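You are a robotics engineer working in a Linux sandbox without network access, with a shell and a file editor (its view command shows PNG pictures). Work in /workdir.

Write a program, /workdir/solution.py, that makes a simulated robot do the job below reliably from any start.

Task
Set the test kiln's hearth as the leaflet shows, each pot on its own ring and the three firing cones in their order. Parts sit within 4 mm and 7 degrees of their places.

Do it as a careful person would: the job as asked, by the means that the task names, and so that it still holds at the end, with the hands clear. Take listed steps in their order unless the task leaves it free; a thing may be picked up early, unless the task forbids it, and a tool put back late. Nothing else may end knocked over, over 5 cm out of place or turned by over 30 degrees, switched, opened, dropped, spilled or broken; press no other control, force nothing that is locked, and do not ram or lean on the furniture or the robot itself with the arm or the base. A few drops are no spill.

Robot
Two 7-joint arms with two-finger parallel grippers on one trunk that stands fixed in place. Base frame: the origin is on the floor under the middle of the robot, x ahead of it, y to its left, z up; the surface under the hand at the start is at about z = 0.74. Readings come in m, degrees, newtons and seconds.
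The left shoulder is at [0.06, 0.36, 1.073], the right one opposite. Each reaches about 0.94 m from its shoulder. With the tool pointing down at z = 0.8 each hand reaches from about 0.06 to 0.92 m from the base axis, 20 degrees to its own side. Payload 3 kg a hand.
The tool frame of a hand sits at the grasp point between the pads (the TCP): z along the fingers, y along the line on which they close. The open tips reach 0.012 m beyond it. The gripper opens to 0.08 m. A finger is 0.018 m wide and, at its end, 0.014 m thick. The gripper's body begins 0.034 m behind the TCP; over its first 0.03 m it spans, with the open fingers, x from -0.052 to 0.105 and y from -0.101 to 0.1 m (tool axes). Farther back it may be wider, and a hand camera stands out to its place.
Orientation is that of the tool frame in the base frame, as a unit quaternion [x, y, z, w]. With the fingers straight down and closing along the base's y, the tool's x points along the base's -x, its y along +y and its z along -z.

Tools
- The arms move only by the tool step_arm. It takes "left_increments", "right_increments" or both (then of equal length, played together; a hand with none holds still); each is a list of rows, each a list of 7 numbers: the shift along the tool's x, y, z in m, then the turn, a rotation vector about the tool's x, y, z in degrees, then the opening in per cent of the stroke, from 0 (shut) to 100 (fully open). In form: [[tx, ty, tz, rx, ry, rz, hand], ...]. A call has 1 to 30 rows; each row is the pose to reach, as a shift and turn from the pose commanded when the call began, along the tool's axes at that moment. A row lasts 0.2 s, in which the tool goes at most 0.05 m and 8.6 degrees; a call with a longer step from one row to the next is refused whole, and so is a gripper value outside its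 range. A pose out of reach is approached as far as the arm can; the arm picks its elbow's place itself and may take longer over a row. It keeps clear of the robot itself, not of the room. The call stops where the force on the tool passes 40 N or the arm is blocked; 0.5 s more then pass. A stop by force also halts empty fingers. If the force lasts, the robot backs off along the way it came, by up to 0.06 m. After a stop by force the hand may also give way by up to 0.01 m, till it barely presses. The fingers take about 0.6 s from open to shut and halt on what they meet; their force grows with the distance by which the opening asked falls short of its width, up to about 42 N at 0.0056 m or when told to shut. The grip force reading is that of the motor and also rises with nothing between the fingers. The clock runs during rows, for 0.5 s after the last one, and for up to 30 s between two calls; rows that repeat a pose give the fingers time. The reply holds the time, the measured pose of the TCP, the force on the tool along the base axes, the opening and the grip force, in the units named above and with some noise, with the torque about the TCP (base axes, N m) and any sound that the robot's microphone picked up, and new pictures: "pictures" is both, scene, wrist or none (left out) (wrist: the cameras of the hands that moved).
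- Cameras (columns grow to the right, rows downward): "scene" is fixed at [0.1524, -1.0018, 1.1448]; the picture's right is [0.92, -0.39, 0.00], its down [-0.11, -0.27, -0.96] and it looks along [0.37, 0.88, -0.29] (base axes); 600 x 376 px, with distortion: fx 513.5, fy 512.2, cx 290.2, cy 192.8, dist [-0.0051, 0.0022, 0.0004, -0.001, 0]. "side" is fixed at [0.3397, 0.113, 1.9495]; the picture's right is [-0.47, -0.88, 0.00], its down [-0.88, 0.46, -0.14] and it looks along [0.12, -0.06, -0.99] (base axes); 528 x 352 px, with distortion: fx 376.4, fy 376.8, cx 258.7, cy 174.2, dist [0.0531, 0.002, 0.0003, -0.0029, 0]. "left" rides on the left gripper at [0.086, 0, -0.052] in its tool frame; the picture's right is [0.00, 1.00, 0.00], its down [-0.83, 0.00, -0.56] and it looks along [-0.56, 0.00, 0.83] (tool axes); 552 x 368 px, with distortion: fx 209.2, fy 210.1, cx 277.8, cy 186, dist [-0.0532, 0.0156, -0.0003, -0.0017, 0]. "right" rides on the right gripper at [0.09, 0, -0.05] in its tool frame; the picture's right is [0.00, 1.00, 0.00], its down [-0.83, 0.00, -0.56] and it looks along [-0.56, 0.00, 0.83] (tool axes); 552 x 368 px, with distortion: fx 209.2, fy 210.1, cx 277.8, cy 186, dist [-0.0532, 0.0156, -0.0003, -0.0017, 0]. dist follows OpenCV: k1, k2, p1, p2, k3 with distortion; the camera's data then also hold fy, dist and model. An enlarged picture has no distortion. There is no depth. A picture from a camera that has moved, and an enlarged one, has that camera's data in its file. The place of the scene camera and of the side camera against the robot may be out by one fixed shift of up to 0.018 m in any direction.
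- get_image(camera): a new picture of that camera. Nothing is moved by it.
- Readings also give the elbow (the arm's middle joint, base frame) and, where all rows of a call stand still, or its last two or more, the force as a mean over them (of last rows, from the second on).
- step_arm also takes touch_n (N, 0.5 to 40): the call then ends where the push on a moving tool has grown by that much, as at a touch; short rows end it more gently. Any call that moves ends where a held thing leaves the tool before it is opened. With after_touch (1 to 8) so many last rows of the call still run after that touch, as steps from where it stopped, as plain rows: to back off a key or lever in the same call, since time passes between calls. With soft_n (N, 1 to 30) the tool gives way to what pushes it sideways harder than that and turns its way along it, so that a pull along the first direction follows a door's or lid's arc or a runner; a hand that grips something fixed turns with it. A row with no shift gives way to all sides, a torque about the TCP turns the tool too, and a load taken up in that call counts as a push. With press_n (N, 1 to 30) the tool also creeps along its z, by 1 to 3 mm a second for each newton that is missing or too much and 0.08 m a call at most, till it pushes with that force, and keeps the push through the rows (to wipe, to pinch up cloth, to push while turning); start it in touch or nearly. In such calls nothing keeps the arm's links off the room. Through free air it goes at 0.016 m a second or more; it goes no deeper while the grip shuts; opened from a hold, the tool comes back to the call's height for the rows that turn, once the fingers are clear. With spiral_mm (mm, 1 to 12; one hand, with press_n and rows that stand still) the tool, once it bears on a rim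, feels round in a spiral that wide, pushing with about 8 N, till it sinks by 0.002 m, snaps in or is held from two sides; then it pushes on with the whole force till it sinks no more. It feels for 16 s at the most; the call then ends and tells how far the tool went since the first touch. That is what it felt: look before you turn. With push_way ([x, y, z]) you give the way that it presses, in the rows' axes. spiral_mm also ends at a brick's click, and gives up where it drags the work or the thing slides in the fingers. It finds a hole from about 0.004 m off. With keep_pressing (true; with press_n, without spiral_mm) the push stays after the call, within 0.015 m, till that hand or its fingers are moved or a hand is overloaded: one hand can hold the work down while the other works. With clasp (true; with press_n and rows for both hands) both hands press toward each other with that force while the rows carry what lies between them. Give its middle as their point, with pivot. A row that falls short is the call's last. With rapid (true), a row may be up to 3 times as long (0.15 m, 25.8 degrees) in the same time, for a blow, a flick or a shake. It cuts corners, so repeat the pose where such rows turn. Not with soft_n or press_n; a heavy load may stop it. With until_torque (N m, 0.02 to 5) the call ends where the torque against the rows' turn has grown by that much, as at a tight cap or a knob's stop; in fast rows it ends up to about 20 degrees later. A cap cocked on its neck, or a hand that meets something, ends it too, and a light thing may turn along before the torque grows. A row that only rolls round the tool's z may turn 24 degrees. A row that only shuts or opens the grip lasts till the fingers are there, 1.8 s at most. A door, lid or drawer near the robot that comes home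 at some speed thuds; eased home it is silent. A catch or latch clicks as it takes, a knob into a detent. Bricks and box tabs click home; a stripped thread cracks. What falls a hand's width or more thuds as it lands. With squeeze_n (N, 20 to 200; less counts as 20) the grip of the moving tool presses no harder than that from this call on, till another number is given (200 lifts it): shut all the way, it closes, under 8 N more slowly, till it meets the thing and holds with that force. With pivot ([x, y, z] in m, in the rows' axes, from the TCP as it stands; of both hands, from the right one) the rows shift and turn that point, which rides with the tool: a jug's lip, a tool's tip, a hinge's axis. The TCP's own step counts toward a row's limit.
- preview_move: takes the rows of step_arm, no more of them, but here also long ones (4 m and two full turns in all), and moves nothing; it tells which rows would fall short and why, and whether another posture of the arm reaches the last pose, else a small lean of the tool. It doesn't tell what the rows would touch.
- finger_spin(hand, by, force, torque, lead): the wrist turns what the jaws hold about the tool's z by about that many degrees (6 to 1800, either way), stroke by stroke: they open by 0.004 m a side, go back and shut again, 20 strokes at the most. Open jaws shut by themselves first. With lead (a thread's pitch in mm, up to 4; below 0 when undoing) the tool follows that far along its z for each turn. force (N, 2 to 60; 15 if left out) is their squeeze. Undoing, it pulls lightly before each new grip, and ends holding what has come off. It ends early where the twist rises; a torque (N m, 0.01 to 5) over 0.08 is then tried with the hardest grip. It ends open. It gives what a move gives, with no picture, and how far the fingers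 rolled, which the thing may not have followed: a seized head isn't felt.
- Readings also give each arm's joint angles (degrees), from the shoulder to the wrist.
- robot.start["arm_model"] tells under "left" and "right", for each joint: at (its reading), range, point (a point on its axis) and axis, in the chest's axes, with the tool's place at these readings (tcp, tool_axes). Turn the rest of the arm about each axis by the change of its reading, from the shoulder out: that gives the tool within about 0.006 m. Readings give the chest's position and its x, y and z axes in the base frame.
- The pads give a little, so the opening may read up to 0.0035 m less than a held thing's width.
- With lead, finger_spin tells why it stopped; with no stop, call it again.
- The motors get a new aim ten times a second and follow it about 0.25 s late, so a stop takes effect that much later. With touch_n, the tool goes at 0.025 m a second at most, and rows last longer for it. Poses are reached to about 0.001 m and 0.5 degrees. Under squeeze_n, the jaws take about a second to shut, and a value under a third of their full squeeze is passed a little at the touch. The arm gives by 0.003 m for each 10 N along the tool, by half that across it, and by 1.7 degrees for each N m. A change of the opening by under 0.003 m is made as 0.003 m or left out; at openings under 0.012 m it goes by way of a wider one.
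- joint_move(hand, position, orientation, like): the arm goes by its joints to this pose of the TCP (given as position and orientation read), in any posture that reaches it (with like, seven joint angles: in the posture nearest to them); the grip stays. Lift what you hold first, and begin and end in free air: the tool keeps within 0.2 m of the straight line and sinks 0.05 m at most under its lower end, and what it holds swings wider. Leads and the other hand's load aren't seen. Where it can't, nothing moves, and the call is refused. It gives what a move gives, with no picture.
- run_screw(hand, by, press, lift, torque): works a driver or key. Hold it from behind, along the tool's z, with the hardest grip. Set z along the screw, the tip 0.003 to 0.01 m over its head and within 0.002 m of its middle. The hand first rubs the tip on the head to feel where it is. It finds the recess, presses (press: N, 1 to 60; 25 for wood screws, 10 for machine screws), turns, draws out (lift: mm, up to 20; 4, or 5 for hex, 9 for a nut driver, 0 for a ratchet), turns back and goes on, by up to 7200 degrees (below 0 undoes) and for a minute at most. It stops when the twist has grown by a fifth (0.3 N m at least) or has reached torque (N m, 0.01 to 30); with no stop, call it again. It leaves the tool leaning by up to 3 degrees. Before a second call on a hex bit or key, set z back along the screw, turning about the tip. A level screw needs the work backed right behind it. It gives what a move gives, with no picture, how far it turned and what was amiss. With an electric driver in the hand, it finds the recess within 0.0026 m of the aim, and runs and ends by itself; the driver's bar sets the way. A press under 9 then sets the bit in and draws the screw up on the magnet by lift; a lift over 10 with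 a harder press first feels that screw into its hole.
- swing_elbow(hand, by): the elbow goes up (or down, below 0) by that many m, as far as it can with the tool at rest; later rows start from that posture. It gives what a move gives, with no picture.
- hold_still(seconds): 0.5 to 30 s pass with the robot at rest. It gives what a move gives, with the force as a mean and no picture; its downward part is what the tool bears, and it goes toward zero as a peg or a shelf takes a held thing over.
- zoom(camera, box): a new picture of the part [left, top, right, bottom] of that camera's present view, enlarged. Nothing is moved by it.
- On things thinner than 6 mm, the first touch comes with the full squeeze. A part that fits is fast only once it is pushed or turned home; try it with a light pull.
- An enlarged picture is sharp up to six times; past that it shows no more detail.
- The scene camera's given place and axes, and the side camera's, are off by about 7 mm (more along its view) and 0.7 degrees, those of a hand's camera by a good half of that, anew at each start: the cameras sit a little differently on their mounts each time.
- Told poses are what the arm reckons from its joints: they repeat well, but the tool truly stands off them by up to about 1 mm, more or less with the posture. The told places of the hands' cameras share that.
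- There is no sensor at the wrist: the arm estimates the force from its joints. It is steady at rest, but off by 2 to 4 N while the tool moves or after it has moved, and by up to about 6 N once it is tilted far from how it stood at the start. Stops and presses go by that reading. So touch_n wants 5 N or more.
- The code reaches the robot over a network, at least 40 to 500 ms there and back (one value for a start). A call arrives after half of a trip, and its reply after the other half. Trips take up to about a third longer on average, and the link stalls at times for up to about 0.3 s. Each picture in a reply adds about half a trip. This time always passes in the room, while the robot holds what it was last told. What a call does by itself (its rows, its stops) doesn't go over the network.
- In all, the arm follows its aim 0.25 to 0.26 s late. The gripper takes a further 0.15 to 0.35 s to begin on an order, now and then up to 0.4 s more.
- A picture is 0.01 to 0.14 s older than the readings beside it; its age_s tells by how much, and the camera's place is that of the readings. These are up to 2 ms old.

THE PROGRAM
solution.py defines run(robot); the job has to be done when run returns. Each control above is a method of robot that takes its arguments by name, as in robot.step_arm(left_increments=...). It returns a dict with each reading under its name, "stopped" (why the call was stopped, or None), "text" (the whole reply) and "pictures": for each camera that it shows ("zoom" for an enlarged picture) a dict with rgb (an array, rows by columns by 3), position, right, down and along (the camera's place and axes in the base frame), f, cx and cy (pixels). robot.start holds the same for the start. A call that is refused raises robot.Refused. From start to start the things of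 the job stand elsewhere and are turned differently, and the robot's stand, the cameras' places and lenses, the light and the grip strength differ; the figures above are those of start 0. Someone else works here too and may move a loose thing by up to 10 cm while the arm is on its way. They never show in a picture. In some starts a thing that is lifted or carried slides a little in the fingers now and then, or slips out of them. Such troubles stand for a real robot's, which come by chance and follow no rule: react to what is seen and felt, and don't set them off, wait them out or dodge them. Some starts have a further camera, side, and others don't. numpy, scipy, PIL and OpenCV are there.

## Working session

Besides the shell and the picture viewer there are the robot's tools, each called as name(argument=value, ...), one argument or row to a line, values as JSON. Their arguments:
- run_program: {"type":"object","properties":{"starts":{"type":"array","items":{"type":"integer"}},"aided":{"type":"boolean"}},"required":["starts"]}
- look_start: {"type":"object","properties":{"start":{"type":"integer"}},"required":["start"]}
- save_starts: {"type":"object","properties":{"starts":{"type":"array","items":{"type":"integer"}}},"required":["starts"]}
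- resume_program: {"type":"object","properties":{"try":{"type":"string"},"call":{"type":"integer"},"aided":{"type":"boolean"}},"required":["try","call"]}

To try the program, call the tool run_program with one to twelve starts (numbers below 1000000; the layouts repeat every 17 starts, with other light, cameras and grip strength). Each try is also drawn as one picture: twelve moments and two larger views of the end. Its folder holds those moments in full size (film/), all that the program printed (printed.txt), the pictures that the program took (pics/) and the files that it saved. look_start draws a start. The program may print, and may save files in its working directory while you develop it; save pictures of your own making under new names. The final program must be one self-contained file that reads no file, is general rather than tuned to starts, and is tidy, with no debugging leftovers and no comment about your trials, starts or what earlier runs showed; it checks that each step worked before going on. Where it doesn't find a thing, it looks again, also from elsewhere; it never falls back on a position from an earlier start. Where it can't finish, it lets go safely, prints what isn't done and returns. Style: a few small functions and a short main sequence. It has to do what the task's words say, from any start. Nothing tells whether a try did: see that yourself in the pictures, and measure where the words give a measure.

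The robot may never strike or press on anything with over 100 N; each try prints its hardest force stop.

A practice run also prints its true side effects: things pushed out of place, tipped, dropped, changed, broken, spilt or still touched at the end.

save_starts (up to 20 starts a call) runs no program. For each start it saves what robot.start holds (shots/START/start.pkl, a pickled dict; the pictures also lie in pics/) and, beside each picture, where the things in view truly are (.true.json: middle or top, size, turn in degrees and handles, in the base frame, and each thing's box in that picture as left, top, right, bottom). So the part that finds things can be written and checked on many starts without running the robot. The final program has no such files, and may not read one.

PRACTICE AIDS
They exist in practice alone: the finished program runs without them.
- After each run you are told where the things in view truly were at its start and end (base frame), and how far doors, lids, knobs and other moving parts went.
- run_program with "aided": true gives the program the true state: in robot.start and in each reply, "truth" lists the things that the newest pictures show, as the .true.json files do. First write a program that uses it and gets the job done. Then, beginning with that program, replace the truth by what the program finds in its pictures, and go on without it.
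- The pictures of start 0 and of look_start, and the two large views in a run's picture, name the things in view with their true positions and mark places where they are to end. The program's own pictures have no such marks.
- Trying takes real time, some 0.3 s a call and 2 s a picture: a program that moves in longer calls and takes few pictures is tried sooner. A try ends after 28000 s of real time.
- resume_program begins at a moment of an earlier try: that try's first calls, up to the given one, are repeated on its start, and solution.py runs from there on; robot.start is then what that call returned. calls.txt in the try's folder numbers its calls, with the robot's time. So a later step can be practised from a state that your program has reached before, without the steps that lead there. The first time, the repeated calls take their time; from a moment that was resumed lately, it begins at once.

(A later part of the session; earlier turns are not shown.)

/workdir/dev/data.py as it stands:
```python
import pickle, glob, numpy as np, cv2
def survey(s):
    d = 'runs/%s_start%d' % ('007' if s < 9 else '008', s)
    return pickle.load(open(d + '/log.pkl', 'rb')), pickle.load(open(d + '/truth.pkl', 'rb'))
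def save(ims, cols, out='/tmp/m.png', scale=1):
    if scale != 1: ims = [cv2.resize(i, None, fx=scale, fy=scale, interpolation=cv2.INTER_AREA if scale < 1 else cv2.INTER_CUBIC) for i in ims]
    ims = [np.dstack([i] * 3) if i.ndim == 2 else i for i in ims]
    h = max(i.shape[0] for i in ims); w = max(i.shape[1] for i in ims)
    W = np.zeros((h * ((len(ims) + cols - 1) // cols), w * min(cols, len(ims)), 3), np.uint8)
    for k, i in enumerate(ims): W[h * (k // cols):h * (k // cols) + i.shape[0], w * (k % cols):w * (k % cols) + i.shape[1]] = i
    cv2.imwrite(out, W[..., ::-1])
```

run_program(
  starts=[90001,90002,90003,90004,90005,90006,90007,90008,90009,90010,90011,90012],
)

```text
start 90001: the program ran to its end; ended at 1002 s after 521 calls; force stops 0; side effects: none; picture: runs/051_start90001/film.png
truly, at the start (base frame, m): tall kiln prop middle [0.514, 0.369, 0.793], turned 109.0 degrees; tall kiln prop middle [0.7, 0.269, 0.793], turned 132.0 degrees; tall kiln prop middle [0.633, 0.45, 0.793], turned -113.0 degrees; green bud bottle middle [0.594, -0.256, 0.778], turned -3.0 degrees; black bud bottle middle [0.77, -0.329, 0.778], turned 103.0 degrees; blue bud bottle middle [0.619, -0.096, 0.778], turned -74.0 degrees; three-ring kiln shelf middle [0.843, 0.318, 0.779], turned -96.0 degrees; short kiln prop middle [0.573, 0.383, 0.779], turned -172.0 degrees; short kiln prop middle [0.577, 0.445, 0.779], turned 29.0 degrees; short kiln prop middle [0.63, 0.53, 0.779], turned 11.0 degrees; white sake cup middle [0.52, -0.238, 0.763], turned 115.0 degrees; red sake cup middle [0.526, -0.123, 0.763], turned -88.0 degrees; yellow sake cup middle [0.598, -0.182, 0.763], turned 178.0 degrees; top kiln shelf middle [0.77, -0.164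, 0.779], turned -90.0 degrees; brown salt jar middle [0.667, -0.325, 0.759], turned 103.0 degrees; salt jar lid middle [0.733, -0.443, 0.753], turned 64.0 degrees
truly, at the end (base frame, m): tall kiln prop middle [0.794, 0.178, 0.833], turned 94.0 degrees; tall kiln prop middle [0.795, 0.022, 0.834], turned 102.0 degrees; tall kiln prop middle [0.674, 0.101, 0.833], turned -157.0 degrees; green bud bottle middle [0.691, 0.163, 0.818], turned 1.0 degrees; black bud bottle middle [0.781, 0.099, 0.818], turned -180.0 degrees; blue bud bottle middle [0.69, 0.037, 0.818], turned 0.0 degrees; three-ring kiln shelf middle [0.735, 0.1, 0.872], turned -90.0 degrees; short kiln prop middle [0.794, 0.021, 0.915], turned 85.0 degrees; short kiln prop middle [0.675, 0.1, 0.915], turned -35.0 degrees; white sake cup middle [0.693, 0.163, 0.899], turned 130.0 degrees; red sake cup middle [0.781, 0.1, 0.899], turned -43.0 degrees; yellow sake cup middle [0.691, 0.037, 0.899], turned -108.0 degrees; top kiln shelf middle [0.736, 0.099, 0.94], turned -90.0 degrees; salt jar lid middle [0.714, 0.151, 0.988], turned 138.0 degrees; cone plaque middle [0.735, 0.06, 0.953], turned -90.0 degrees; pink firing cone middle [0.734, 0.084, 0.979], turned 150.0 degrees
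the red cup is not where it was

start 90002: the program ran to its end; ended at 791 s after 507 calls; force stops 0; side effects: none; picture: runs/051_start90002/film.png
truly, at the start (base frame, m): tall kiln prop middle [0.755, 0.066, 0.793], turned -152.0 degrees; tall kiln prop middle [0.451, 0.187, 0.793], turned 166.0 degrees; tall kiln prop middle [0.498, 0.11, 0.793], turned 68.0 degrees; green bud bottle middle [0.623, -0.499, 0.778], turned 94.0 degrees; black bud bottle middle [0.538, -0.452, 0.778], turned -69.0 degrees; blue bud bottle middle [0.457, -0.442, 0.778], turned 171.0 degrees; three-ring kiln shelf middle [0.651, 0.301, 0.779], turned -95.0 degrees; short kiln prop middle [0.417, 0.323, 0.779], turned -119.0 degrees; short kiln prop middle [0.556, 0.134, 0.779], turned 176.0 degrees; short kiln prop middle [0.525, 0.338, 0.779], turned 70.0 degrees; white sake cup middle [0.486, -0.339, 0.763], turned -87.0 degrees; red sake cup middle [0.521, -0.196, 0.763], turned -69.0 degrees; yellow sake cup middle [0.398, -0.306, 0.763], turned -154.0 degrees; top kiln shelf middle [0.652, -0.249, 0.779], turned -92.0 degrees; brown salt jar middle [0.74, -0.516, 0.759], turned -118.0 degrees; salt jar lid middle [0.431, -0.228, 0.753], turned 99.0 degrees
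truly, at the end (base frame, m): tall kiln prop middle [0.695, -0.078, 0.833], turned -153.0 degrees; tall kiln prop middle [0.575, 0.0, 0.834], turned 165.0 degrees; tall kiln prop middle [0.696, 0.078, 0.833], turned 83.0 degrees; green bud bottle middle [0.59, 0.063, 0.818], turned 90.0 degrees; black bud bottle middle [0.681, -0.001, 0.818], turned 1.0 degrees; blue bud bottle middle [0.59, -0.064, 0.818], turned 90.0 degrees; three-ring kiln shelf middle [0.635, 0.0, 0.872], turned -90.0 degrees; short kiln prop middle [0.695, 0.078, 0.915], turned -150.0 degrees; short kiln prop middle [0.696, -0.078, 0.915], turned -155.0 degrees; short kiln prop middle [0.575, -0.001, 0.915], turned 41.0 degrees; white sake cup middle [0.592, 0.063, 0.899], turned -87.0 degrees; red sake cup middle [0.682, 0.0, 0.899], turned -40.0 degrees; yellow sake cup middle [0.591, -0.063, 0.899], turned -65.0 degrees; top kiln shelf middle [0.635, 0.0, 0.94], turned -90.0 degrees; brown salt jar middle [0.614, 0.049, 0.963], turned -71.0 degrees; salt jar lid middle [0.614, 0.05, 0.988], turned 114.0 degrees

start 90003: the program ran to its end; ended at 1053 s after 564 calls; force stops 0; side effects: none; picture: runs/051_start90003/film.png
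truly, at the start (base frame, m): tall kiln prop middle [0.558, 0.189, 0.793], turned -163.0 degrees; tall kiln prop middle [0.405, 0.079, 0.793], turned -47.0 degrees; tall kiln prop middle [0.54, 0.114, 0.793], turned -19.0 degrees; green bud bottle middle [0.823, -0.228, 0.778], turned 79.0 degrees; black bud bottle middle [0.501, -0.415, 0.778], turned -96.0 degrees; blue bud bottle middle [0.405, 0.0, 0.778], turned -165.0 degrees; three-ring kiln shelf middle [0.717, 0.176, 0.779], turned -104.0 degrees; short kiln prop middle [0.537, 0.353, 0.779], turned 87.0 degrees; short kiln prop middle [0.48, -0.012, 0.779], turned -133.0 degrees; short kiln prop middle [0.466, 0.086, 0.779], turned 100.0 degrees; white sake cup middle [0.462, -0.232, 0.763], turned -37.0 degrees; red sake cup middle [0.545, -0.214, 0.763], turned -178.0 degrees; yellow sake cup middle [0.542, -0.301, 0.763], turned 9.0 degrees; top kiln shelf middle [0.677, -0.3, 0.779], turned -89.0 degrees; brown salt jar middle [0.67, -0.477, 0.759], turned -176.0 degrees; salt jar lid middle [0.463, -0.514, 0.753], turned -71.0 degrees
truly, at the end (base frame, m): tall kiln prop middle [0.575, -0.05, 0.833], turned 167.0 degrees; tall kiln prop middle [0.696, -0.128, 0.833], turned -108.0 degrees; tall kiln prop middle [0.696, 0.027, 0.833], turned -35.0 degrees; green bud bottle middle [0.592, 0.014, 0.818], turned 90.0 degrees; black bud bottle middle [0.681, -0.049, 0.818], turned -89.0 degrees; blue bud bottle middle [0.592, -0.114, 0.818], turned -90.0 degrees; three-ring kiln shelf middle [0.635, -0.05, 0.872], turned -90.0 degrees; short kiln prop middle [0.575, -0.05, 0.915], turned 43.0 degrees; short kiln prop middle [0.696, -0.128, 0.915], turned -103.0 degrees; short kiln prop middle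 [0.695, 0.028, 0.915], turned 99.0 degrees; white sake cup middle [0.592, 0.014, 0.899], turned -37.0 degrees; red sake cup middle [0.682, -0.05, 0.899], turned -162.0 degrees; yellow sake cup middle [0.591, -0.113, 0.899], turned 114.0 degrees; top kiln shelf middle [0.636, -0.05, 0.94], turned -90.0 degrees; brown salt jar middle [0.614, 0.001, 0.963], turned -115.0 degrees; salt jar lid middle [0.614, 0.001, 0.988], turned -26.0 degrees
the jar is not where it was

start 90004: the program ran to its end; ended at 1129 s after 640 calls; force stops 0; side effects: none; picture: runs/051_start90004/film.png
truly, at the start (base frame, m): tall kiln prop middle [0.614, 0.165, 0.793], turned -26.0 degrees; tall kiln prop middle [0.569, 0.103, 0.793], turned 98.0 degrees; tall kiln prop middle [0.767, 0.336, 0.793], turned -85.0 degrees; green bud bottle middle [0.893, -0.407, 0.778], turned -15.0 degrees; black bud bottle middle [0.824, -0.521, 0.778], turned -131.0 degrees; blue bud bottle middle [0.714, -0.28, 0.778], turned 125.0 degrees; three-ring kiln shelf middle [0.895, 0.228, 0.779], turned -90.0 degrees; short kiln prop middle [0.552, 0.188, 0.779], turned 45.0 degrees; short kiln prop middle [0.685, 0.192, 0.779], turned -8.0 degrees; short kiln prop middle [0.546, -0.024, 0.779], turned 55.0 degrees; white sake cup middle [0.72, -0.401, 0.763], turned -97.0 degrees; red sake cup middle [0.609, -0.175, 0.763], turned -95.0 degrees; yellow sake cup middle [0.596, -0.277, 0.763], turned -64.0 degrees; top kiln shelf middle [0.856, -0.251, 0.779], turned -95.0 degrees; brown salt jar middle [0.719, -0.492, 0.759], turned -156.0 degrees; salt jar lid middle [0.809, -0.399, 0.753], turned -171.0 degrees
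truly, at the end (base frame, m): tall kiln prop middle [0.846, 0.079, 0.833], turned -26.0 degrees; tall kiln prop middle [0.846, -0.077, 0.833], turned 98.0 degrees; tall kiln prop middle [0.725, 0.001, 0.833], turned -115.0 degrees; green bud bottle middle [0.74, 0.064, 0.818], turned 0.0 degrees; black bud bottle middle [0.831, 0.0, 0.818], turned -90.0 degrees; blue bud bottle middle [0.74, -0.063, 0.818], turned 0.0 degrees; three-ring kiln shelf middle [0.785, 0.0, 0.872], turned -90.0 degrees; short kiln prop middle [0.845, 0.078, 0.915], turned 59.0 degrees; short kiln prop middle [0.725, 0.0, 0.915], turned -23.0 degrees; short kiln prop middle [0.846, -0.078, 0.915], turned 71.0 degrees; white sake cup middle [0.741, 0.065, 0.899], turned -82.0 degrees; red sake cup middle [0.831, 0.0, 0.899], turned 41.0 degrees; yellow sake cup middle [0.741, -0.063, 0.899], turned 11.0 degrees; top kiln shelf middle [0.785, 0.0, 0.94], turned -90.0 degrees; brown salt jar middle [0.763, 0.051, 0.963], turned -112.0 degrees; salt jar lid middle [0.763, 0.051, 0.988], turned 174.0 degrees
the red cup is not where it was

start 90005: the program ran to its end; ended at 936 s after 580 calls; force stops 0; side effects: none; picture: runs/051_start90005/film.png
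truly, at the start (base frame, m): tall kiln prop middle [0.605, 0.113, 0.793], turned -6.0 degrees; tall kiln prop middle [0.554, 0.421, 0.793], turned 174.0 degrees; tall kiln prop middle [0.596, 0.245, 0.793], turned 87.0 degrees; green bud bottle middle [0.65, -0.25, 0.778], turned 20.0 degrees; black bud bottle middle [0.685, -0.342, 0.778], turned -13.0 degrees; blue bud bottle middle [0.61, -0.07, 0.778], turned 11.0 degrees; three-ring kiln shelf middle [0.832, 0.293, 0.779], turned -84.0 degrees; short kiln prop middle [0.673, 0.3, 0.779], turned 129.0 degrees; short kiln prop middle [0.642, 0.185, 0.779], turned -56.0 degrees; short kiln prop middle [0.78, 0.45, 0.779], turned -143.0 degrees; white sake cup middle [0.62, -0.171, 0.763], turned -163.0 degrees; red sake cup middle [0.577, -0.289, 0.763], turned -31.0 degrees; yellow sake cup middle [0.54, -0.208, 0.763], turned 8.0 degrees; top kiln shelf middle [0.792, -0.191, 0.779], turned -89.0 degrees; brown salt jar middle [0.726, -0.448, 0.759], turned 110.0 degrees; salt jar lid middle [0.842, -0.389, 0.753], turned 119.0 degrees
truly, at the end (base frame, m): tall kiln prop middle [0.795, -0.027, 0.834], turned -21.0 degrees; tall kiln prop middle [0.675, 0.05, 0.833], turned 143.0 degrees; tall kiln prop middle [0.795, 0.128, 0.833], turned 86.0 degrees; green bud bottle middle [0.692, 0.115, 0.818], turned 0.0 degrees; black bud bottle middle [0.781, 0.051, 0.818], turned 89.0 degrees; blue bud bottle middle [0.691, -0.013, 0.818], turned 0.0 degrees; three-ring kiln shelf middle [0.735, 0.05, 0.872], turned -90.0 degrees; short kiln prop middle [0.794, 0.129, 0.915], turned 130.0 degrees; short kiln prop middle [0.795, -0.028, 0.915], turned -40.0 degrees; short kiln prop middle [0.675, 0.05, 0.915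], turned -173.0 degrees; white sake cup middle [0.692, 0.115, 0.899], turned 167.0 degrees; red sake cup middle [0.781, 0.052, 0.899], turned -32.0 degrees; yellow sake cup middle [0.691, -0.013, 0.899], turned 83.0 degrees; top kiln shelf middle [0.736, 0.05, 0.94], turned -90.0 degrees; brown salt jar middle [0.713, 0.101, 0.963], turned 174.0 degrees; salt jar lid middle [0.713, 0.102, 0.988], turned 135.0 degrees

start 90006: the program ran to its end; ended at 999 s after 603 calls; force stops 0; side effects: none; picture: runs/051_start90006/film.png
truly, at the start (base frame, m): tall kiln prop middle [0.622, 0.17, 0.793], turned -132.0 degrees; tall kiln prop middle [0.585, 0.324, 0.793], turned 174.0 degrees; tall kiln prop middle [0.644, 0.34, 0.793], turned -113.0 degrees; green bud bottle middle [0.568, -0.174, 0.778], turned 109.0 degrees; black bud bottle middle [0.69, -0.534, 0.778], turned 179.0 degrees; blue bud bottle middle [0.502, -0.032, 0.778], turned -176.0 degrees; three-ring kiln shelf middle [0.827, 0.247, 0.779], turned -108.0 degrees; short kiln prop middle [0.611, 0.239, 0.779], turned 139.0 degrees; short kiln prop middle [0.606, -0.028, 0.779], turned 158.0 degrees; short kiln prop middle [0.523, 0.187, 0.779], turned 123.0 degrees; white sake cup middle [0.838, -0.532, 0.763], turned -111.0 degrees; red sake cup middle [0.577, -0.316, 0.763], turned 44.0 degrees; yellow sake cup middle [0.556, -0.442, 0.763], turned -81.0 degrees; top kiln shelf middle [0.812, -0.22, 0.779], turned -88.0 degrees; brown salt jar middle [0.667, -0.403, 0.759], turned -16.0 degrees; salt jar lid middle [0.855, -0.439, 0.753], turned -11.0 degrees
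truly, at the end (base frame, m): tall kiln prop middle [0.795, -0.077, 0.833], turned -147.0 degrees; tall kiln prop middle [0.796, 0.077, 0.833], turned 144.0 degrees; tall kiln prop middle [0.675, 0.0, 0.833], turned -143.0 degrees; green bud bottle middle [0.691, 0.063, 0.818], turned 91.0 degrees; black bud bottle middle [0.781, 0.0, 0.818], turned 1.0 degrees; blue bud bottle middle [0.69, -0.063, 0.818], turned -90.0 degrees; three-ring kiln shelf middle [0.736, 0.0, 0.872], turned -90.0 degrees; short kiln prop middle [0.675, 0.0, 0.915], turned 124.0 degrees; short kiln prop middle [0.795, -0.078, 0.915], turned -157.0 degrees; short kiln prop middle [0.795, 0.077, 0.915], turned 93.0 degrees; white sake cup middle [0.691, 0.065, 0.899], turned -141.0 degrees; red sake cup middle [0.781, 0.001, 0.899], turned 59.0 degrees; yellow sake cup middle [0.69, -0.063, 0.899], turned 24.0 degrees; top kiln shelf middle [0.736, 0.0, 0.94], turned -90.0 degrees; brown salt jar middle [0.713, 0.05, 0.963], turned 29.0 degrees; salt jar lid middle [0.713, 0.051, 0.988], turned 19.0 degrees
the black bottle slipped from the fingers
the blue bottle slipped from the fingers

start 90007: the program ran to its end; ended at 974 s after 541 calls; force stops 0; side effects: none; picture: runs/051_start90007/film.png
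truly, at the start (base frame, m): tall kiln prop middle [0.762, 0.086, 0.793], turned -127.0 degrees; tall kiln prop middle [0.497, 0.144, 0.793], turned -128.0 degrees; tall kiln prop middle [0.467, 0.215, 0.793], turned 175.0 degrees; green bud bottle middle [0.668, -0.428, 0.778], turned -104.0 degrees; black bud bottle middle [0.527, -0.41, 0.778], turned -116.0 degrees; blue bud bottle middle [0.432, -0.389, 0.778], turned 40.0 degrees; three-ring kiln shelf middle [0.712, 0.271, 0.779], turned -72.0 degrees; short kiln prop middle [0.511, 0.304, 0.779], turned 169.0 degrees; short kiln prop middle [0.516, 0.032, 0.779], turned 7.0 degrees; short kiln prop middle [0.421, 0.348, 0.779], turned -51.0 degrees; white sake cup middle [0.508, -0.531, 0.763], turned 167.0 degrees; red sake cup middle [0.516, -0.186, 0.763], turned 24.0 degrees; yellow sake cup middle [0.512, -0.3, 0.763], turned 30.0 degrees; top kiln shelf middle [0.673, -0.258, 0.779], turned -93.0 degrees; brown salt jar middle [0.762, -0.454, 0.759], turned -71.0 degrees; salt jar lid middle [0.839, -0.097, 0.753], turned 116.0 degrees
truly, at the end (base frame, m): tall kiln prop middle [0.695, -0.078, 0.833], turned -142.0 degrees; tall kiln prop middle [0.695, 0.079, 0.833], turned -98.0 degrees; tall kiln prop middle [0.576, 0.0, 0.833], turned 160.0 degrees; green bud bottle middle [0.592, 0.063, 0.818], turned -89.0 degrees; black bud bottle middle [0.681, 0.0, 0.818], turned -89.0 degrees; blue bud bottle middle [0.591, -0.063, 0.818], turned 0.0 degrees; three-ring kiln shelf middle [0.635, 0.0, 0.872], turned -90.0 degrees; short kiln prop middle [0.695, 0.078, 0.915], turned 154.0 degrees; short kiln prop middle [0.695, -0.078, 0.915], turned 53.0 degrees; short kiln prop middle [0.575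, 0.0, 0.915], turned -82.0 degrees; white sake cup middle [0.592, 0.064, 0.899], turned -177.0 degrees; red sake cup middle [0.681, 0.001, 0.899], turned 143.0 degrees; yellow sake cup middle [0.59, -0.064, 0.899], turned 135.0 degrees; top kiln shelf middle [0.636, 0.0, 0.94], turned -90.0 degrees; brown salt jar middle [0.613, 0.05, 0.963], turned -12.0 degrees; salt jar lid middle [0.613, 0.051, 0.988], turned 131.0 degrees

start 90008: the program ran to its end; ended at 1035 s after 599 calls; force stops 0; side effects: none; picture: runs/051_start90008/film.png
truly, at the start (base frame, m): tall kiln prop middle [0.458, -0.003, 0.793], turned -165.0 degrees; tall kiln prop middle [0.426, 0.344, 0.793], turned 141.0 degrees; tall kiln prop middle [0.518, 0.379, 0.793], turned 79.0 degrees; green bud bottle middle [0.487, -0.244, 0.778], turned -109.0 degrees; black bud bottle middle [0.407, -0.309, 0.778], turned -172.0 degrees; blue bud bottle middle [0.499, -0.178, 0.778], turned -3.0 degrees; three-ring kiln shelf middle [0.664, 0.278, 0.779], turned -100.0 degrees; short kiln prop middle [0.402, 0.169, 0.779], turned -56.0 degrees; short kiln prop middle [0.392, 0.44, 0.779], turned -13.0 degrees; short kiln prop middle [0.603, 0.445, 0.779], turned 98.0 degrees; white sake cup middle [0.456, -0.371, 0.763], turned 176.0 degrees; red sake cup middle [0.403, -0.132, 0.763], turned -79.0 degrees; yellow sake cup middle [0.46, -0.471, 0.763], turned -147.0 degrees; top kiln shelf middle [0.629, -0.17, 0.779], turned -87.0 degrees; brown salt jar middle [0.534, -0.336, 0.759], turned -173.0 degrees; salt jar lid middle [0.635, -0.435, 0.753], turned 80.0 degrees
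truly, at the end (base frame, m): tall kiln prop middle [0.645, -0.028, 0.833], turned 179.0 degrees; tall kiln prop middle [0.645, 0.128, 0.833], turned 111.0 degrees; tall kiln prop middle [0.525, 0.05, 0.833], turned 48.0 degrees; green bud bottle middle [0.542, 0.113, 0.818], turned 180.0 degrees; black bud bottle middle [0.631, 0.05, 0.818], turned -179.0 degrees; blue bud bottle middle [0.54, -0.014, 0.818], turned 90.0 degrees; three-ring kiln shelf middle [0.585, 0.05, 0.872], turned -90.0 degrees; short kiln prop middle [0.645, -0.028, 0.915], turned -56.0 degrees; short kiln prop middle [0.645, 0.127, 0.915], turned -44.0 degrees; short kiln prop middle [0.525, 0.049, 0.915], turned 52.0 degrees; white sake cup middle [0.541, 0.115, 0.899], turned -175.0 degrees; red sake cup middle [0.632, 0.049, 0.899], turned -34.0 degrees; yellow sake cup middle [0.541, -0.014, 0.899], turned -27.0 degrees; top kiln shelf middle [0.586, 0.049, 0.94], turned -90.0 degrees; salt jar lid middle [0.563, 0.1, 0.988], turned 139.0 degrees; cone plaque middle [0.585, 0.01, 0.953], turned 90.0 degrees
the white cup is not where it was
the jar slipped from the fingers

start 90009: the program ran to its end; ended at 876 s after 542 calls; force stops 0; side effects: none; picture: runs/051_start90009/film.png
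truly, at the start (base frame, m): tall kiln prop middle [0.601, 0.0, 0.793], turned -125.0 degrees; tall kiln prop middle [0.531, 0.046, 0.793], turned 16.0 degrees; tall kiln prop middle [0.62, 0.4, 0.793], turned 70.0 degrees; green bud bottle middle [0.882, -0.464, 0.778], turned -96.0 degrees; black bud bottle middle [0.791, -0.544, 0.778], turned 25.0 degrees; blue bud bottle middle [0.89, -0.154, 0.778], turned 71.0 degrees; three-ring kiln shelf middle [0.781, 0.242, 0.779], turned -82.0 degrees; short kiln prop middle [0.578, 0.215, 0.779], turned -76.0 degrees; short kiln prop middle [0.538, 0.137, 0.779], turned -159.0 degrees; short kiln prop middle [0.569, 0.266, 0.779], turned 95.0 degrees; white sake cup middle [0.694, -0.601, 0.763], turned -13.0 degrees; red sake cup middle [0.558, -0.252, 0.763], turned 20.0 degrees; yellow sake cup middle [0.556, -0.355, 0.763], turned -123.0 degrees; top kiln shelf middle [0.704, -0.287, 0.779], turned -99.0 degrees; brown salt jar middle [0.857, -0.324, 0.759], turned 55.0 degrees; salt jar lid middle [0.64, -0.458, 0.753], turned 173.0 degrees
truly, at the end (base frame, m): tall kiln prop middle [0.795, -0.129, 0.833], turned -170.0 degrees; tall kiln prop middle [0.795, 0.028, 0.833], turned 16.0 degrees; tall kiln prop middle [0.675, -0.05, 0.833], turned 39.0 degrees; green bud bottle middle [0.692, 0.014, 0.818], turned -92.0 degrees; black bud bottle middle [0.781, -0.05, 0.818], turned 91.0 degrees; blue bud bottle middle [0.691, -0.115, 0.818], turned 90.0 degrees; three-ring kiln shelf middle [0.736, -0.05, 0.872], turned -90.0 degrees; short kiln prop middle [0.796, 0.028, 0.915], turned 179.0 degrees; short kiln prop middle [0.795, -0.128, 0.915], turned -175.0 degrees; short kiln prop middle [0.675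, -0.05, 0.915], turned 79.0 degrees; white sake cup middle [0.691, 0.014, 0.899], turned 2.0 degrees; red sake cup middle [0.782, -0.05, 0.899], turned 35.0 degrees; yellow sake cup middle [0.691, -0.113, 0.899], turned -93.0 degrees; top kiln shelf middle [0.735, -0.05, 0.94], turned -90.0 degrees; brown salt jar middle [0.714, 0.001, 0.963], turned 85.0 degrees; salt jar lid middle [0.714, 0.001, 0.988], turned -127.0 degrees

start 90010: the program ran to its end; ended at 962 s after 524 calls; force stops 0; side effects: none; picture: runs/051_start90010/film.png
truly, at the start (base frame, m): tall kiln prop middle [0.461, 0.078, 0.793], turned -109.0 degrees; tall kiln prop middle [0.563, 0.213, 0.793], turned 91.0 degrees; tall kiln prop middle [0.57, 0.316, 0.793], turned 74.0 degrees; green bud bottle middle [0.871, -0.068, 0.778], turned -101.0 degrees; black bud bottle middle [0.796, -0.441, 0.778], turned -118.0 degrees; blue bud bottle middle [0.577, -0.186, 0.778], turned -74.0 degrees; three-ring kiln shelf middle [0.795, 0.221, 0.779], turned -90.0 degrees; short kiln prop middle [0.55, 0.428, 0.779], turned 180.0 degrees; short kiln prop middle [0.504, 0.333, 0.779], turned 70.0 degrees; short kiln prop middle [0.491, 0.273, 0.779], turned 20.0 degrees; white sake cup middle [0.584, -0.376, 0.763], turned 88.0 degrees; red sake cup middle [0.499, -0.234, 0.763], turned 72.0 degrees; yellow sake cup middle [0.578, -0.265, 0.763], turned -90.0 degrees; top kiln shelf middle [0.709, -0.253, 0.779], turned -89.0 degrees; brown salt jar middle [0.683, -0.472, 0.759], turned 7.0 degrees; salt jar lid middle [0.505, -0.365, 0.753], turned 152.0 degrees
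truly, at the end (base frame, m): tall kiln prop middle [0.745, -0.078, 0.834], turned -138.0 degrees; tall kiln prop middle [0.745, 0.077, 0.833], turned 91.0 degrees; tall kiln prop middle [0.626, 0.0, 0.833], turned 44.0 degrees; green bud bottle middle [0.641, 0.064, 0.818], turned -180.0 degrees; black bud bottle middle [0.731, 0.0, 0.818], turned -90.0 degrees; blue bud bottle middle [0.641, -0.064, 0.818], turned 180.0 degrees; three-ring kiln shelf middle [0.685, 0.0, 0.872], turned -90.0 degrees; short kiln prop middle [0.625, 0.0, 0.915], turned 136.0 degrees; short kiln prop middle [0.745, 0.078, 0.915], turned 70.0 degrees; short kiln prop middle [0.745, -0.078, 0.915], turned -10.0 degrees; white sake cup middle [0.641, 0.065, 0.899], turned 88.0 degrees; red sake cup middle [0.731, 0.0, 0.899], turned 102.0 degrees; yellow sake cup middle [0.64, -0.064, 0.899], turned 15.0 degrees; top kiln shelf middle [0.686, -0.001, 0.94], turned -90.0 degrees; brown salt jar middle [0.663, 0.051, 0.963], turned 52.0 degrees; salt jar lid middle [0.663, 0.05, 0.988], turned -178.0 degrees

start 90011: the program ran to its end; ended at 862 s after 558 calls; force stops 0; side effects: none; picture: runs/051_start90011/film.png
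truly, at the start (base frame, m): tall kiln prop middle [0.559, 0.064, 0.793], turned 30.0 degrees; tall kiln prop middle [0.478, 0.357, 0.793], turned 124.0 degrees; tall kiln prop middle [0.635, 0.177, 0.793], turned -89.0 degrees; green bud bottle middle [0.548, -0.403, 0.778], turned -41.0 degrees; black bud bottle middle [0.49, -0.278, 0.778], turned -115.0 degrees; blue bud bottle middle [0.868, -0.279, 0.778], turned -86.0 degrees; three-ring kiln shelf middle [0.776, 0.143, 0.779], turned -81.0 degrees; short kiln prop middle [0.499, 0.255, 0.779], turned -39.0 degrees; short kiln prop middle [0.64, 0.277, 0.779], turned -89.0 degrees; short kiln prop middle [0.518, 0.19, 0.779], turned -42.0 degrees; white sake cup middle [0.573, -0.29, 0.763], turned -166.0 degrees; red sake cup middle [0.473, -0.405, 0.763], turned 70.0 degrees; yellow sake cup middle [0.607, -0.568, 0.763], turned 164.0 degrees; top kiln shelf middle [0.707, -0.364, 0.779], turned -90.0 degrees; brown salt jar middle [0.719, -0.552, 0.759], turned 124.0 degrees; salt jar lid middle [0.497, -0.518, 0.753], turned -93.0 degrees
truly, at the end (base frame, m): tall kiln prop middle [0.746, -0.179, 0.833], turned 1.0 degrees; tall kiln prop middle [0.626, -0.1, 0.833], turned 79.0 degrees; tall kiln prop middle [0.744, -0.023, 0.833], turned -103.0 degrees; green bud bottle middle [0.642, -0.036, 0.818], turned 0.0 degrees; black bud bottle middle [0.731, -0.1, 0.818], turned -90.0 degrees; blue bud bottle middle [0.641, -0.164, 0.818], turned -90.0 degrees; three-ring kiln shelf middle [0.686, -0.1, 0.872], turned -90.0 degrees; short kiln prop middle [0.745, -0.023, 0.915], turned -69.0 degrees; short kiln prop middle [0.625, -0.1, 0.915], turned -119.0 degrees; short kiln prop middle [0.745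, -0.179, 0.915], turned -131.0 degrees; white sake cup middle [0.641, -0.036, 0.899], turned -151.0 degrees; red sake cup middle [0.731, -0.1, 0.899], turned 85.0 degrees; yellow sake cup middle [0.641, -0.163, 0.899], turned -91.0 degrees; top kiln shelf middle [0.684, -0.1, 0.94], turned -90.0 degrees; brown salt jar middle [0.663, -0.049, 0.963], turned 154.0 degrees; salt jar lid middle [0.663, -0.048, 0.988], turned -47.0 degrees

start 90012: the program ran to its end; ended at 901 s after 519 calls; force stops 0; side effects: none; picture: runs/051_start90012/film.png
truly, at the start (base frame, m): tall kiln prop middle [0.719, 0.086, 0.793], turned -40.0 degrees; tall kiln prop middle [0.488, 0.393, 0.793], turned -41.0 degrees; tall kiln prop middle [0.6, 0.343, 0.793], turned -19.0 degrees; green bud bottle middle [0.616, -0.397, 0.778], turned 63.0 degrees; black bud bottle middle [0.559, -0.572, 0.778], turned 57.0 degrees; blue bud bottle middle [0.601, -0.259, 0.778], turned 79.0 degrees; three-ring kiln shelf middle [0.735, 0.227, 0.779], turned -83.0 degrees; short kiln prop middle [0.536, 0.298, 0.779], turned 143.0 degrees; short kiln prop middle [0.572, 0.163, 0.779], turned 54.0 degrees; short kiln prop middle [0.483, 0.006, 0.779], turned 21.0 degrees; white sake cup middle [0.668, -0.578, 0.763], turned 77.0 degrees; red sake cup middle [0.5, -0.235, 0.763], turned -168.0 degrees; yellow sake cup middle [0.535, -0.442, 0.763], turned -133.0 degrees; top kiln shelf middle [0.742, -0.323, 0.779], turned -89.0 degrees; brown salt jar middle [0.647, -0.485, 0.759], turned 134.0 degrees; salt jar lid middle [0.796, -0.506, 0.753], turned -157.0 degrees
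truly, at the end (base frame, m): tall kiln prop middle [0.745, -0.128, 0.833], turned -10.0 degrees; tall kiln prop middle [0.625, -0.05, 0.833], turned -70.0 degrees; tall kiln prop middle [0.745, 0.028, 0.833], turned -49.0 degrees; green bud bottle middle [0.641, 0.014, 0.818], turned 90.0 degrees; black bud bottle middle [0.731, -0.049, 0.818], turned 91.0 degrees; blue bud bottle middle [0.641, -0.114, 0.818], turned 0.0 degrees; three-ring kiln shelf middle [0.685, -0.049, 0.872], turned -90.0 degrees; short kiln prop middle [0.625, -0.049, 0.915], turned 113.0 degrees; short kiln prop middle [0.745, 0.028, 0.915], turned 39.0 degrees; short kiln prop middle [0.744, -0.128, 0.915], turned -10.0 degrees; white sake cup middle [0.641, 0.015, 0.899], turned 92.0 degrees; red sake cup middle [0.73, -0.05, 0.899], turned -81.0 degrees; yellow sake cup middle [0.64, -0.114, 0.899], turned -13.0 degrees; top kiln shelf middle [0.685, -0.05, 0.94], turned -90.0 degrees; brown salt jar middle [0.662, 0.0, 0.963], turned 179.0 degrees; salt jar lid middle [0.662, 0.0, 0.988], turned -80.0 degrees
```

```bash
cd /workdir; md5sum solution.py; ls runs/051_start90001 | head -20; ls runs/051_start90001/pics | tail -16; cat runs/051_*/printed.txt; cat dev/endpics.py
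```

```text
7d3e98b89a14d728d3418c7e87c770a6  solution.py
calls.txt
film
film.png
pics
printed.txt
solution.py
557_zoom.json
557_zoom.png
562_zoom.json
562_zoom.png
567_zoom.json
567_zoom.png
568_zoom.json
568_zoom.png
569_zoom.json
569_zoom.png
570_zoom.json
570_zoom.png
571_zoom.json
571_zoom.png
572_zoom.json
572_zoom.png
the red cup is not where it was
the jar is not where it was
the red cup is not where it was
the black bottle slipped from the fingers
the blue bottle slipped from the fingers
the white cup is not where it was
the jar slipped from the fingers
# montage of the last zoom of the holder in each run of a batch, with the last measured offsets of holder and cones
from load import *
import glob
ims=[]
for d in sorted(glob.glob('/workdir/runs/%s_start*'%sys.argv[1]),key=lambda d:int(d.split('start')[1])):
    D=pickle.load(open(d+'/log.pkl','rb')); S=D['states'][max(D['states'])]
    goals={S['things'][k][0]:Pose(at,ax) for k,at,ax in S['steps']}; txt=[]; pic=None
    for n in ('cone holder','pink cone','yellow cone','green cone'):
        L=[(l,f) for l in D['log'] for f in l.get('fits',[]) if f['name']==n and f['share']>0.62]
        if not L: continue
        l,f=L[-1]; t=mk(n,*f['after']); g=goals[n]
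        txt.append('%s %.1fmm %+.1f°'%(n.split()[0],np.linalg.norm(t.at-g.at)*1000,wrap(t.yaw-g.yaw,t.shape.period)))
        if n=='cone holder': pic=l
    print(d.split('/')[-1],' | '.join(txt))
    if pic:
        im=cv2.resize(pic['pic']['rgb'][::-1,::-1],(330,220),interpolation=cv2.INTER_AREA); cv2.putText(im,d.split('start')[1],(4,16),0,0.55,(255,255,0),1); ims.append(im)
while len(ims)%4: ims.append(np.zeros_like(ims[0]))
cv2.imwrite('/tmp/m.png',np.vstack([np.hstack(ims[i:i+4]) for i in range(0,len(ims),4)])[...,::-1])
```

```bash
cd /workdir; python3 - <<'E'
import glob,cv2,numpy as np
im=cv2.imread('runs/051_start90001/film.png'); print(im.shape)
for f in sorted(glob.glob('runs/051_start90001/film/*'))[-2:]: print(f,cv2.imread(f).shape)
E
cat runs/051_start90001/pics/$(ls runs/051_start90001/pics | grep json | tail -1)
```

```text
(1000, 1280, 3)
runs/051_start90001/film/10_893s.png (400, 640, 3)
runs/051_start90001/film/11_1002s.png (400, 640, 3)
{"position": [0.5554, -0.0216, 1.1738], "right": [-0.5634, 0.8261, 0.0069], "down": [0.7534, 0.5104, 0.4146], "along": [0.339, 0.2388, -0.91], "f": 950.0, "cx": 495.1, "cy": -115.9, "age_s": 0.041}
```

```bash
cd /workdir && md5sum solution.py && ls runs | tail -14 && ls runs/051_start90001/pics | sort | tail -20 && cat dev/last.py && cat dev/load.py
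```

```text
7d3e98b89a14d728d3418c7e87c770a6  solution.py
050_start820
050_start821
051_start90001
051_start90002
051_start90003
051_start90004
051_start90005
051_start90006
051_start90007
051_start90008
051_start90009
051_start90010
051_start90011
051_start90012
548_zoom.json
548_zoom.png
556_zoom.json
556_zoom.png
557_zoom.json
557_zoom.png
562_zoom.json
562_zoom.png
567_zoom.json
567_zoom.png
568_zoom.json
568_zoom.png
569_zoom.json
569_zoom.png
570_zoom.json
570_zoom.png
571_zoom.json
571_zoom.png
572_zoom.json
572_zoom.png
# montage of the last n pictures of a run (clean builds)
import sys,glob,cv2,numpy as np,os
d='/workdir/runs/'+sys.argv[1]; n=int(sys.argv[2]); skip=int(sys.argv[3]) if len(sys.argv)>3 else 0
fs=sorted(glob.glob(d+'/pics/*.png'))
fs=fs[len(fs)-n-skip:len(fs)-skip]
ims=[]
for f in fs:
    im=cv2.resize(cv2.imread(f)[::-1,::-1].copy(),(450,300),interpolation=cv2.INTER_AREA); cv2.putText(im,os.path.basename(f),(4,16),0,0.55,(0,255,255),1); ims.append(im)
while len(ims)%3: ims.append(np.zeros_like(ims[0]))
cv2.imwrite('/tmp/m.png',np.vstack([np.hstack(ims[i:i+3]) for i in range(0,len(ims),3)]))
import sys, glob, pickle
sys.path.insert(0, '/workdir/dev')
from data import *
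for _f in sorted(glob.glob('/workdir/src/[a-y]_*.py')):
    exec(compile(open(_f).read(), _f, 'exec'), globals())
np.set_printoptions(suppress=True, precision=4, linewidth=170)
def box_(x0,x1,y0,y1,z0,z1): return np.array(list(itertools.product((x0,x1),(y0,y1),(z0,z1))))*MM
def hand_solids(w):
    h=w/2/MM; out=[]
    for s in (1,-1):
        out.append(np.r_[box_(-12,12,s*(h-3),s*(h+16),-8,15),box_(-14,14,s*h,s*(h+29),-36,-30)])
    out.append(box_(-36,36,-104,104,-40,-31))
    return out
def views_of(L,mounts,tag=None,w=0.08):
    return [View(l['pic'],mounts[l['hand']],[l['pose'][0]+s@l['pose'][1].T for s in hand_solids(l.get('opening',w))]) for l in L if tag is None or l['tag']==tag]
def draw(view,things,mask=False,scale=1):
    im=view.picture['rgb'].copy()
    if mask: im=(im*(0.6+0.4*view.clear()[...,None])).astype(np.uint8)
    if scale!=1: im=cv2.resize(im,None,fx=scale,fy=scale,interpolation=cv2.INTER_CUBIC)
    for t in things:
        p,n,_=features(t,view)
        for u in (view.project(t.world(p))+0.5)*scale-0.5:
            if abs(u).max()<5000: cv2.circle(im,(int(u[0]*16),int(u[1]*16)),10,(0,255,255),-1,cv2.LINE_AA,4)
    return im[::-1,::-1]
class FakeArm:
    def __init__(s, side): s.side=side; s.mount=np.zeros(9)
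def latest(s, lo=13):
    return sorted(d for d in glob.glob('/workdir/runs/*_start%d'%s) if int(d.split('/')[-1][:3])>=lo)[-1]
def loadrun(d):
    D=pickle.load(open(d+'/log.pkl','rb'))
    for h in ('left','right'):
        for v in mkviews([l for l in D['log'] if l['hand']==h][:1],D['mounts']): v.like('bench')
    return D
def mkviews(L,M):
    if 'lens' not in M:
        M['lens']={h:Lens(M[h]) for h in ('left','right')}
    return [View(l['pic'],M['lens'][l['hand']],[l['pose'][0]+s@l['pose'][1].T for s in hand_outline(l['opening'])]) for l in L]
def from_truth(T):
    out=[]
    for o in T:
        n=o['name']
        sh,col=(TALL_PROP,'tan') if 'tall' in n else (SHORT_PROP,'brown') if 'short' in n else (BOTTLE,n.split()[0]) if 'bottle' in n else (CUP,n.split()[0]) if 'cup' in n else (MIDDLE_SHELF,'white') if 'three' in n else (TOP_SHELF,'white') if 'top' in n else (LID,'brown') if 'lid' in n else (JAR,'brown')
        out.append(Thing(np.array([*o['centre'][:2],o['foot_top_z'][0]]),turn('z',o['yaw']+(90 if 'shelf' in n else 0)),n,sh,col))
    return out
KINDS={'hearth':(HEARTH,'brick'),'three-ring shelf':(MIDDLE_SHELF,'white'),'top shelf':(TOP_SHELF,'white'),'short prop':(SHORT_PROP,'brown'),'tall prop':(TALL_PROP,'tan'),'jar':(JAR,'brown'),'lid':(LID,'brown'),'rack':(RACK,'tan'),'holder':(HOLDER,'brick')}
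def world_of(s):
    out=[]
    for n,at,ax in pickle.load(open('/workdir/dev/worlds/world%d.pkl'%s,'rb')):
        sh,c=KINDS.get(n) or ({'cup':CUP,'bottle':BOTTLE}[n.split()[1]],n.split()[0])
        out.append(Thing(at,ax,n,sh,c))
    return out
def kind(n):
    if n=='cone holder': return HOLDER,'brick'
    if n=='stand': return STAND,''
    return KINDS.get(n) or ({'cup':CUP,'bottle':BOTTLE,'cone':CONE}[n.split()[1]],n.split()[0])
def mk(n,at,ax): return Thing(np.array(at),np.array(ax),n,*kind(n))
def showcalls(D,calls,out='/tmp/m.png',cols=3,which='after',scale=1,over=True):
    ims=[]
    for l in D['log']:
        if l['call'] in calls:
            v=mkviews([l],D['mounts'])[0]
            im=np.ascontiguousarray(draw(v,[mk(f['name'],*f[which]) for f in l.get('fits',[])] if over else [],mask=over,scale=scale))
            cv2.putText(im,str(l['call']),(4,16),0,0.55,(255,255,0),1); ims.append(im)
    h=max(i.shape[0] for i in ims); w=max(i.shape[1] for i in ims)
    W=np.zeros((h*((len(ims)+cols-1)//cols),w*min(cols,len(ims)),3),np.uint8)
    for k,i in enumerate(ims): W[h*(k//cols):h*(k//cols)+i.shape[0],w*(k%cols):w*(k%cols)+i.shape[1]]=i
    cv2.imwrite(out,W[...,::-1])
class FakeRobot:
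    class Refused(Exception): pass
    def __init__(s): s.start=pickle.load(open('/workdir/shots/0/start.pkl','rb'))
def bench_at(D,call):
    call=max(c for c in D['states'] if c<=call); S=D['states'][call]
    b=Bench(FakeRobot()); b.things=[mk(*t) for t in S['things']]; b.hearth=b.things[0]; b.corner,room=corner_of(S,D['room']); b.front=b.corner[0]
    b.room=np.where(room,BENCH+0.34,BENCH).astype(np.float32)
    b.goals={b.things[k]:Pose(at,ax) for k,at,ax in S['steps']}
    return b

def corner_of(S, room):
    if 'corner' in S: return S['corner'], room
    room = room.copy(); i = int((S['front'] + 0.1 - CORNER[0]) / CELL); j = np.argmax(~room[i]); room[:, :j + 14] = room[:, [j + 14]]
    return np.array([S['front'], CORNER[1] + j * CELL]), room
```

```bash
cd /workdir && cat > /tmp/mont.py <<'EOF'
import glob,cv2,numpy as np,os,sys
ims=[]
for d in sorted(glob.glob('/workdir/runs/051_*')):
    fs=sorted(glob.glob(d+'/pics/*_zoom.png'),key=lambda f:int(os.path.basename(f).split('_')[0]))
    f=fs[-6]
    im=cv2.imread(f)[::-1,::-1].copy()
    im=cv2.resize(im,(480,340),interpolation=cv2.INTER_AREA)
    cv2.putText(im,d[-5:]+' '+os.path.basename(f),(4,16),0,0.55,(0,255,255),1); ims.append(im)
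cv2.imwrite('/tmp/m.png',np.vstack([np.hstack(ims[i:i+3]) for i in range(0,12,3)]))
EOF
python3 /tmp/mont.py; ls runs/051_start90001 runs/051_start90001/film; cat runs/051_start90001/pics/567_zoom.json
```

```text
runs/051_start90001:
calls.txt
film
film.png
pics
printed.txt
solution.py

runs/051_start90001/film:
00_0s.png
01_40s.png
02_63s.png
03_131s.png
04_188s.png
05_243s.png
06_341s.png
07_422s.png
08_586s.png
09_804s.png
10_893s.png
11_1002s.png
{"position": [0.5554, -0.0215, 1.1738], "right": [-0.5634, 0.8261, 0.007], "down": [0.7535, 0.5104, 0.4145], "along": [0.3389, 0.2388, -0.91], "f": 814.7, "cx": 380.5, "cy": -53.1, "age_s": 0.049}
```

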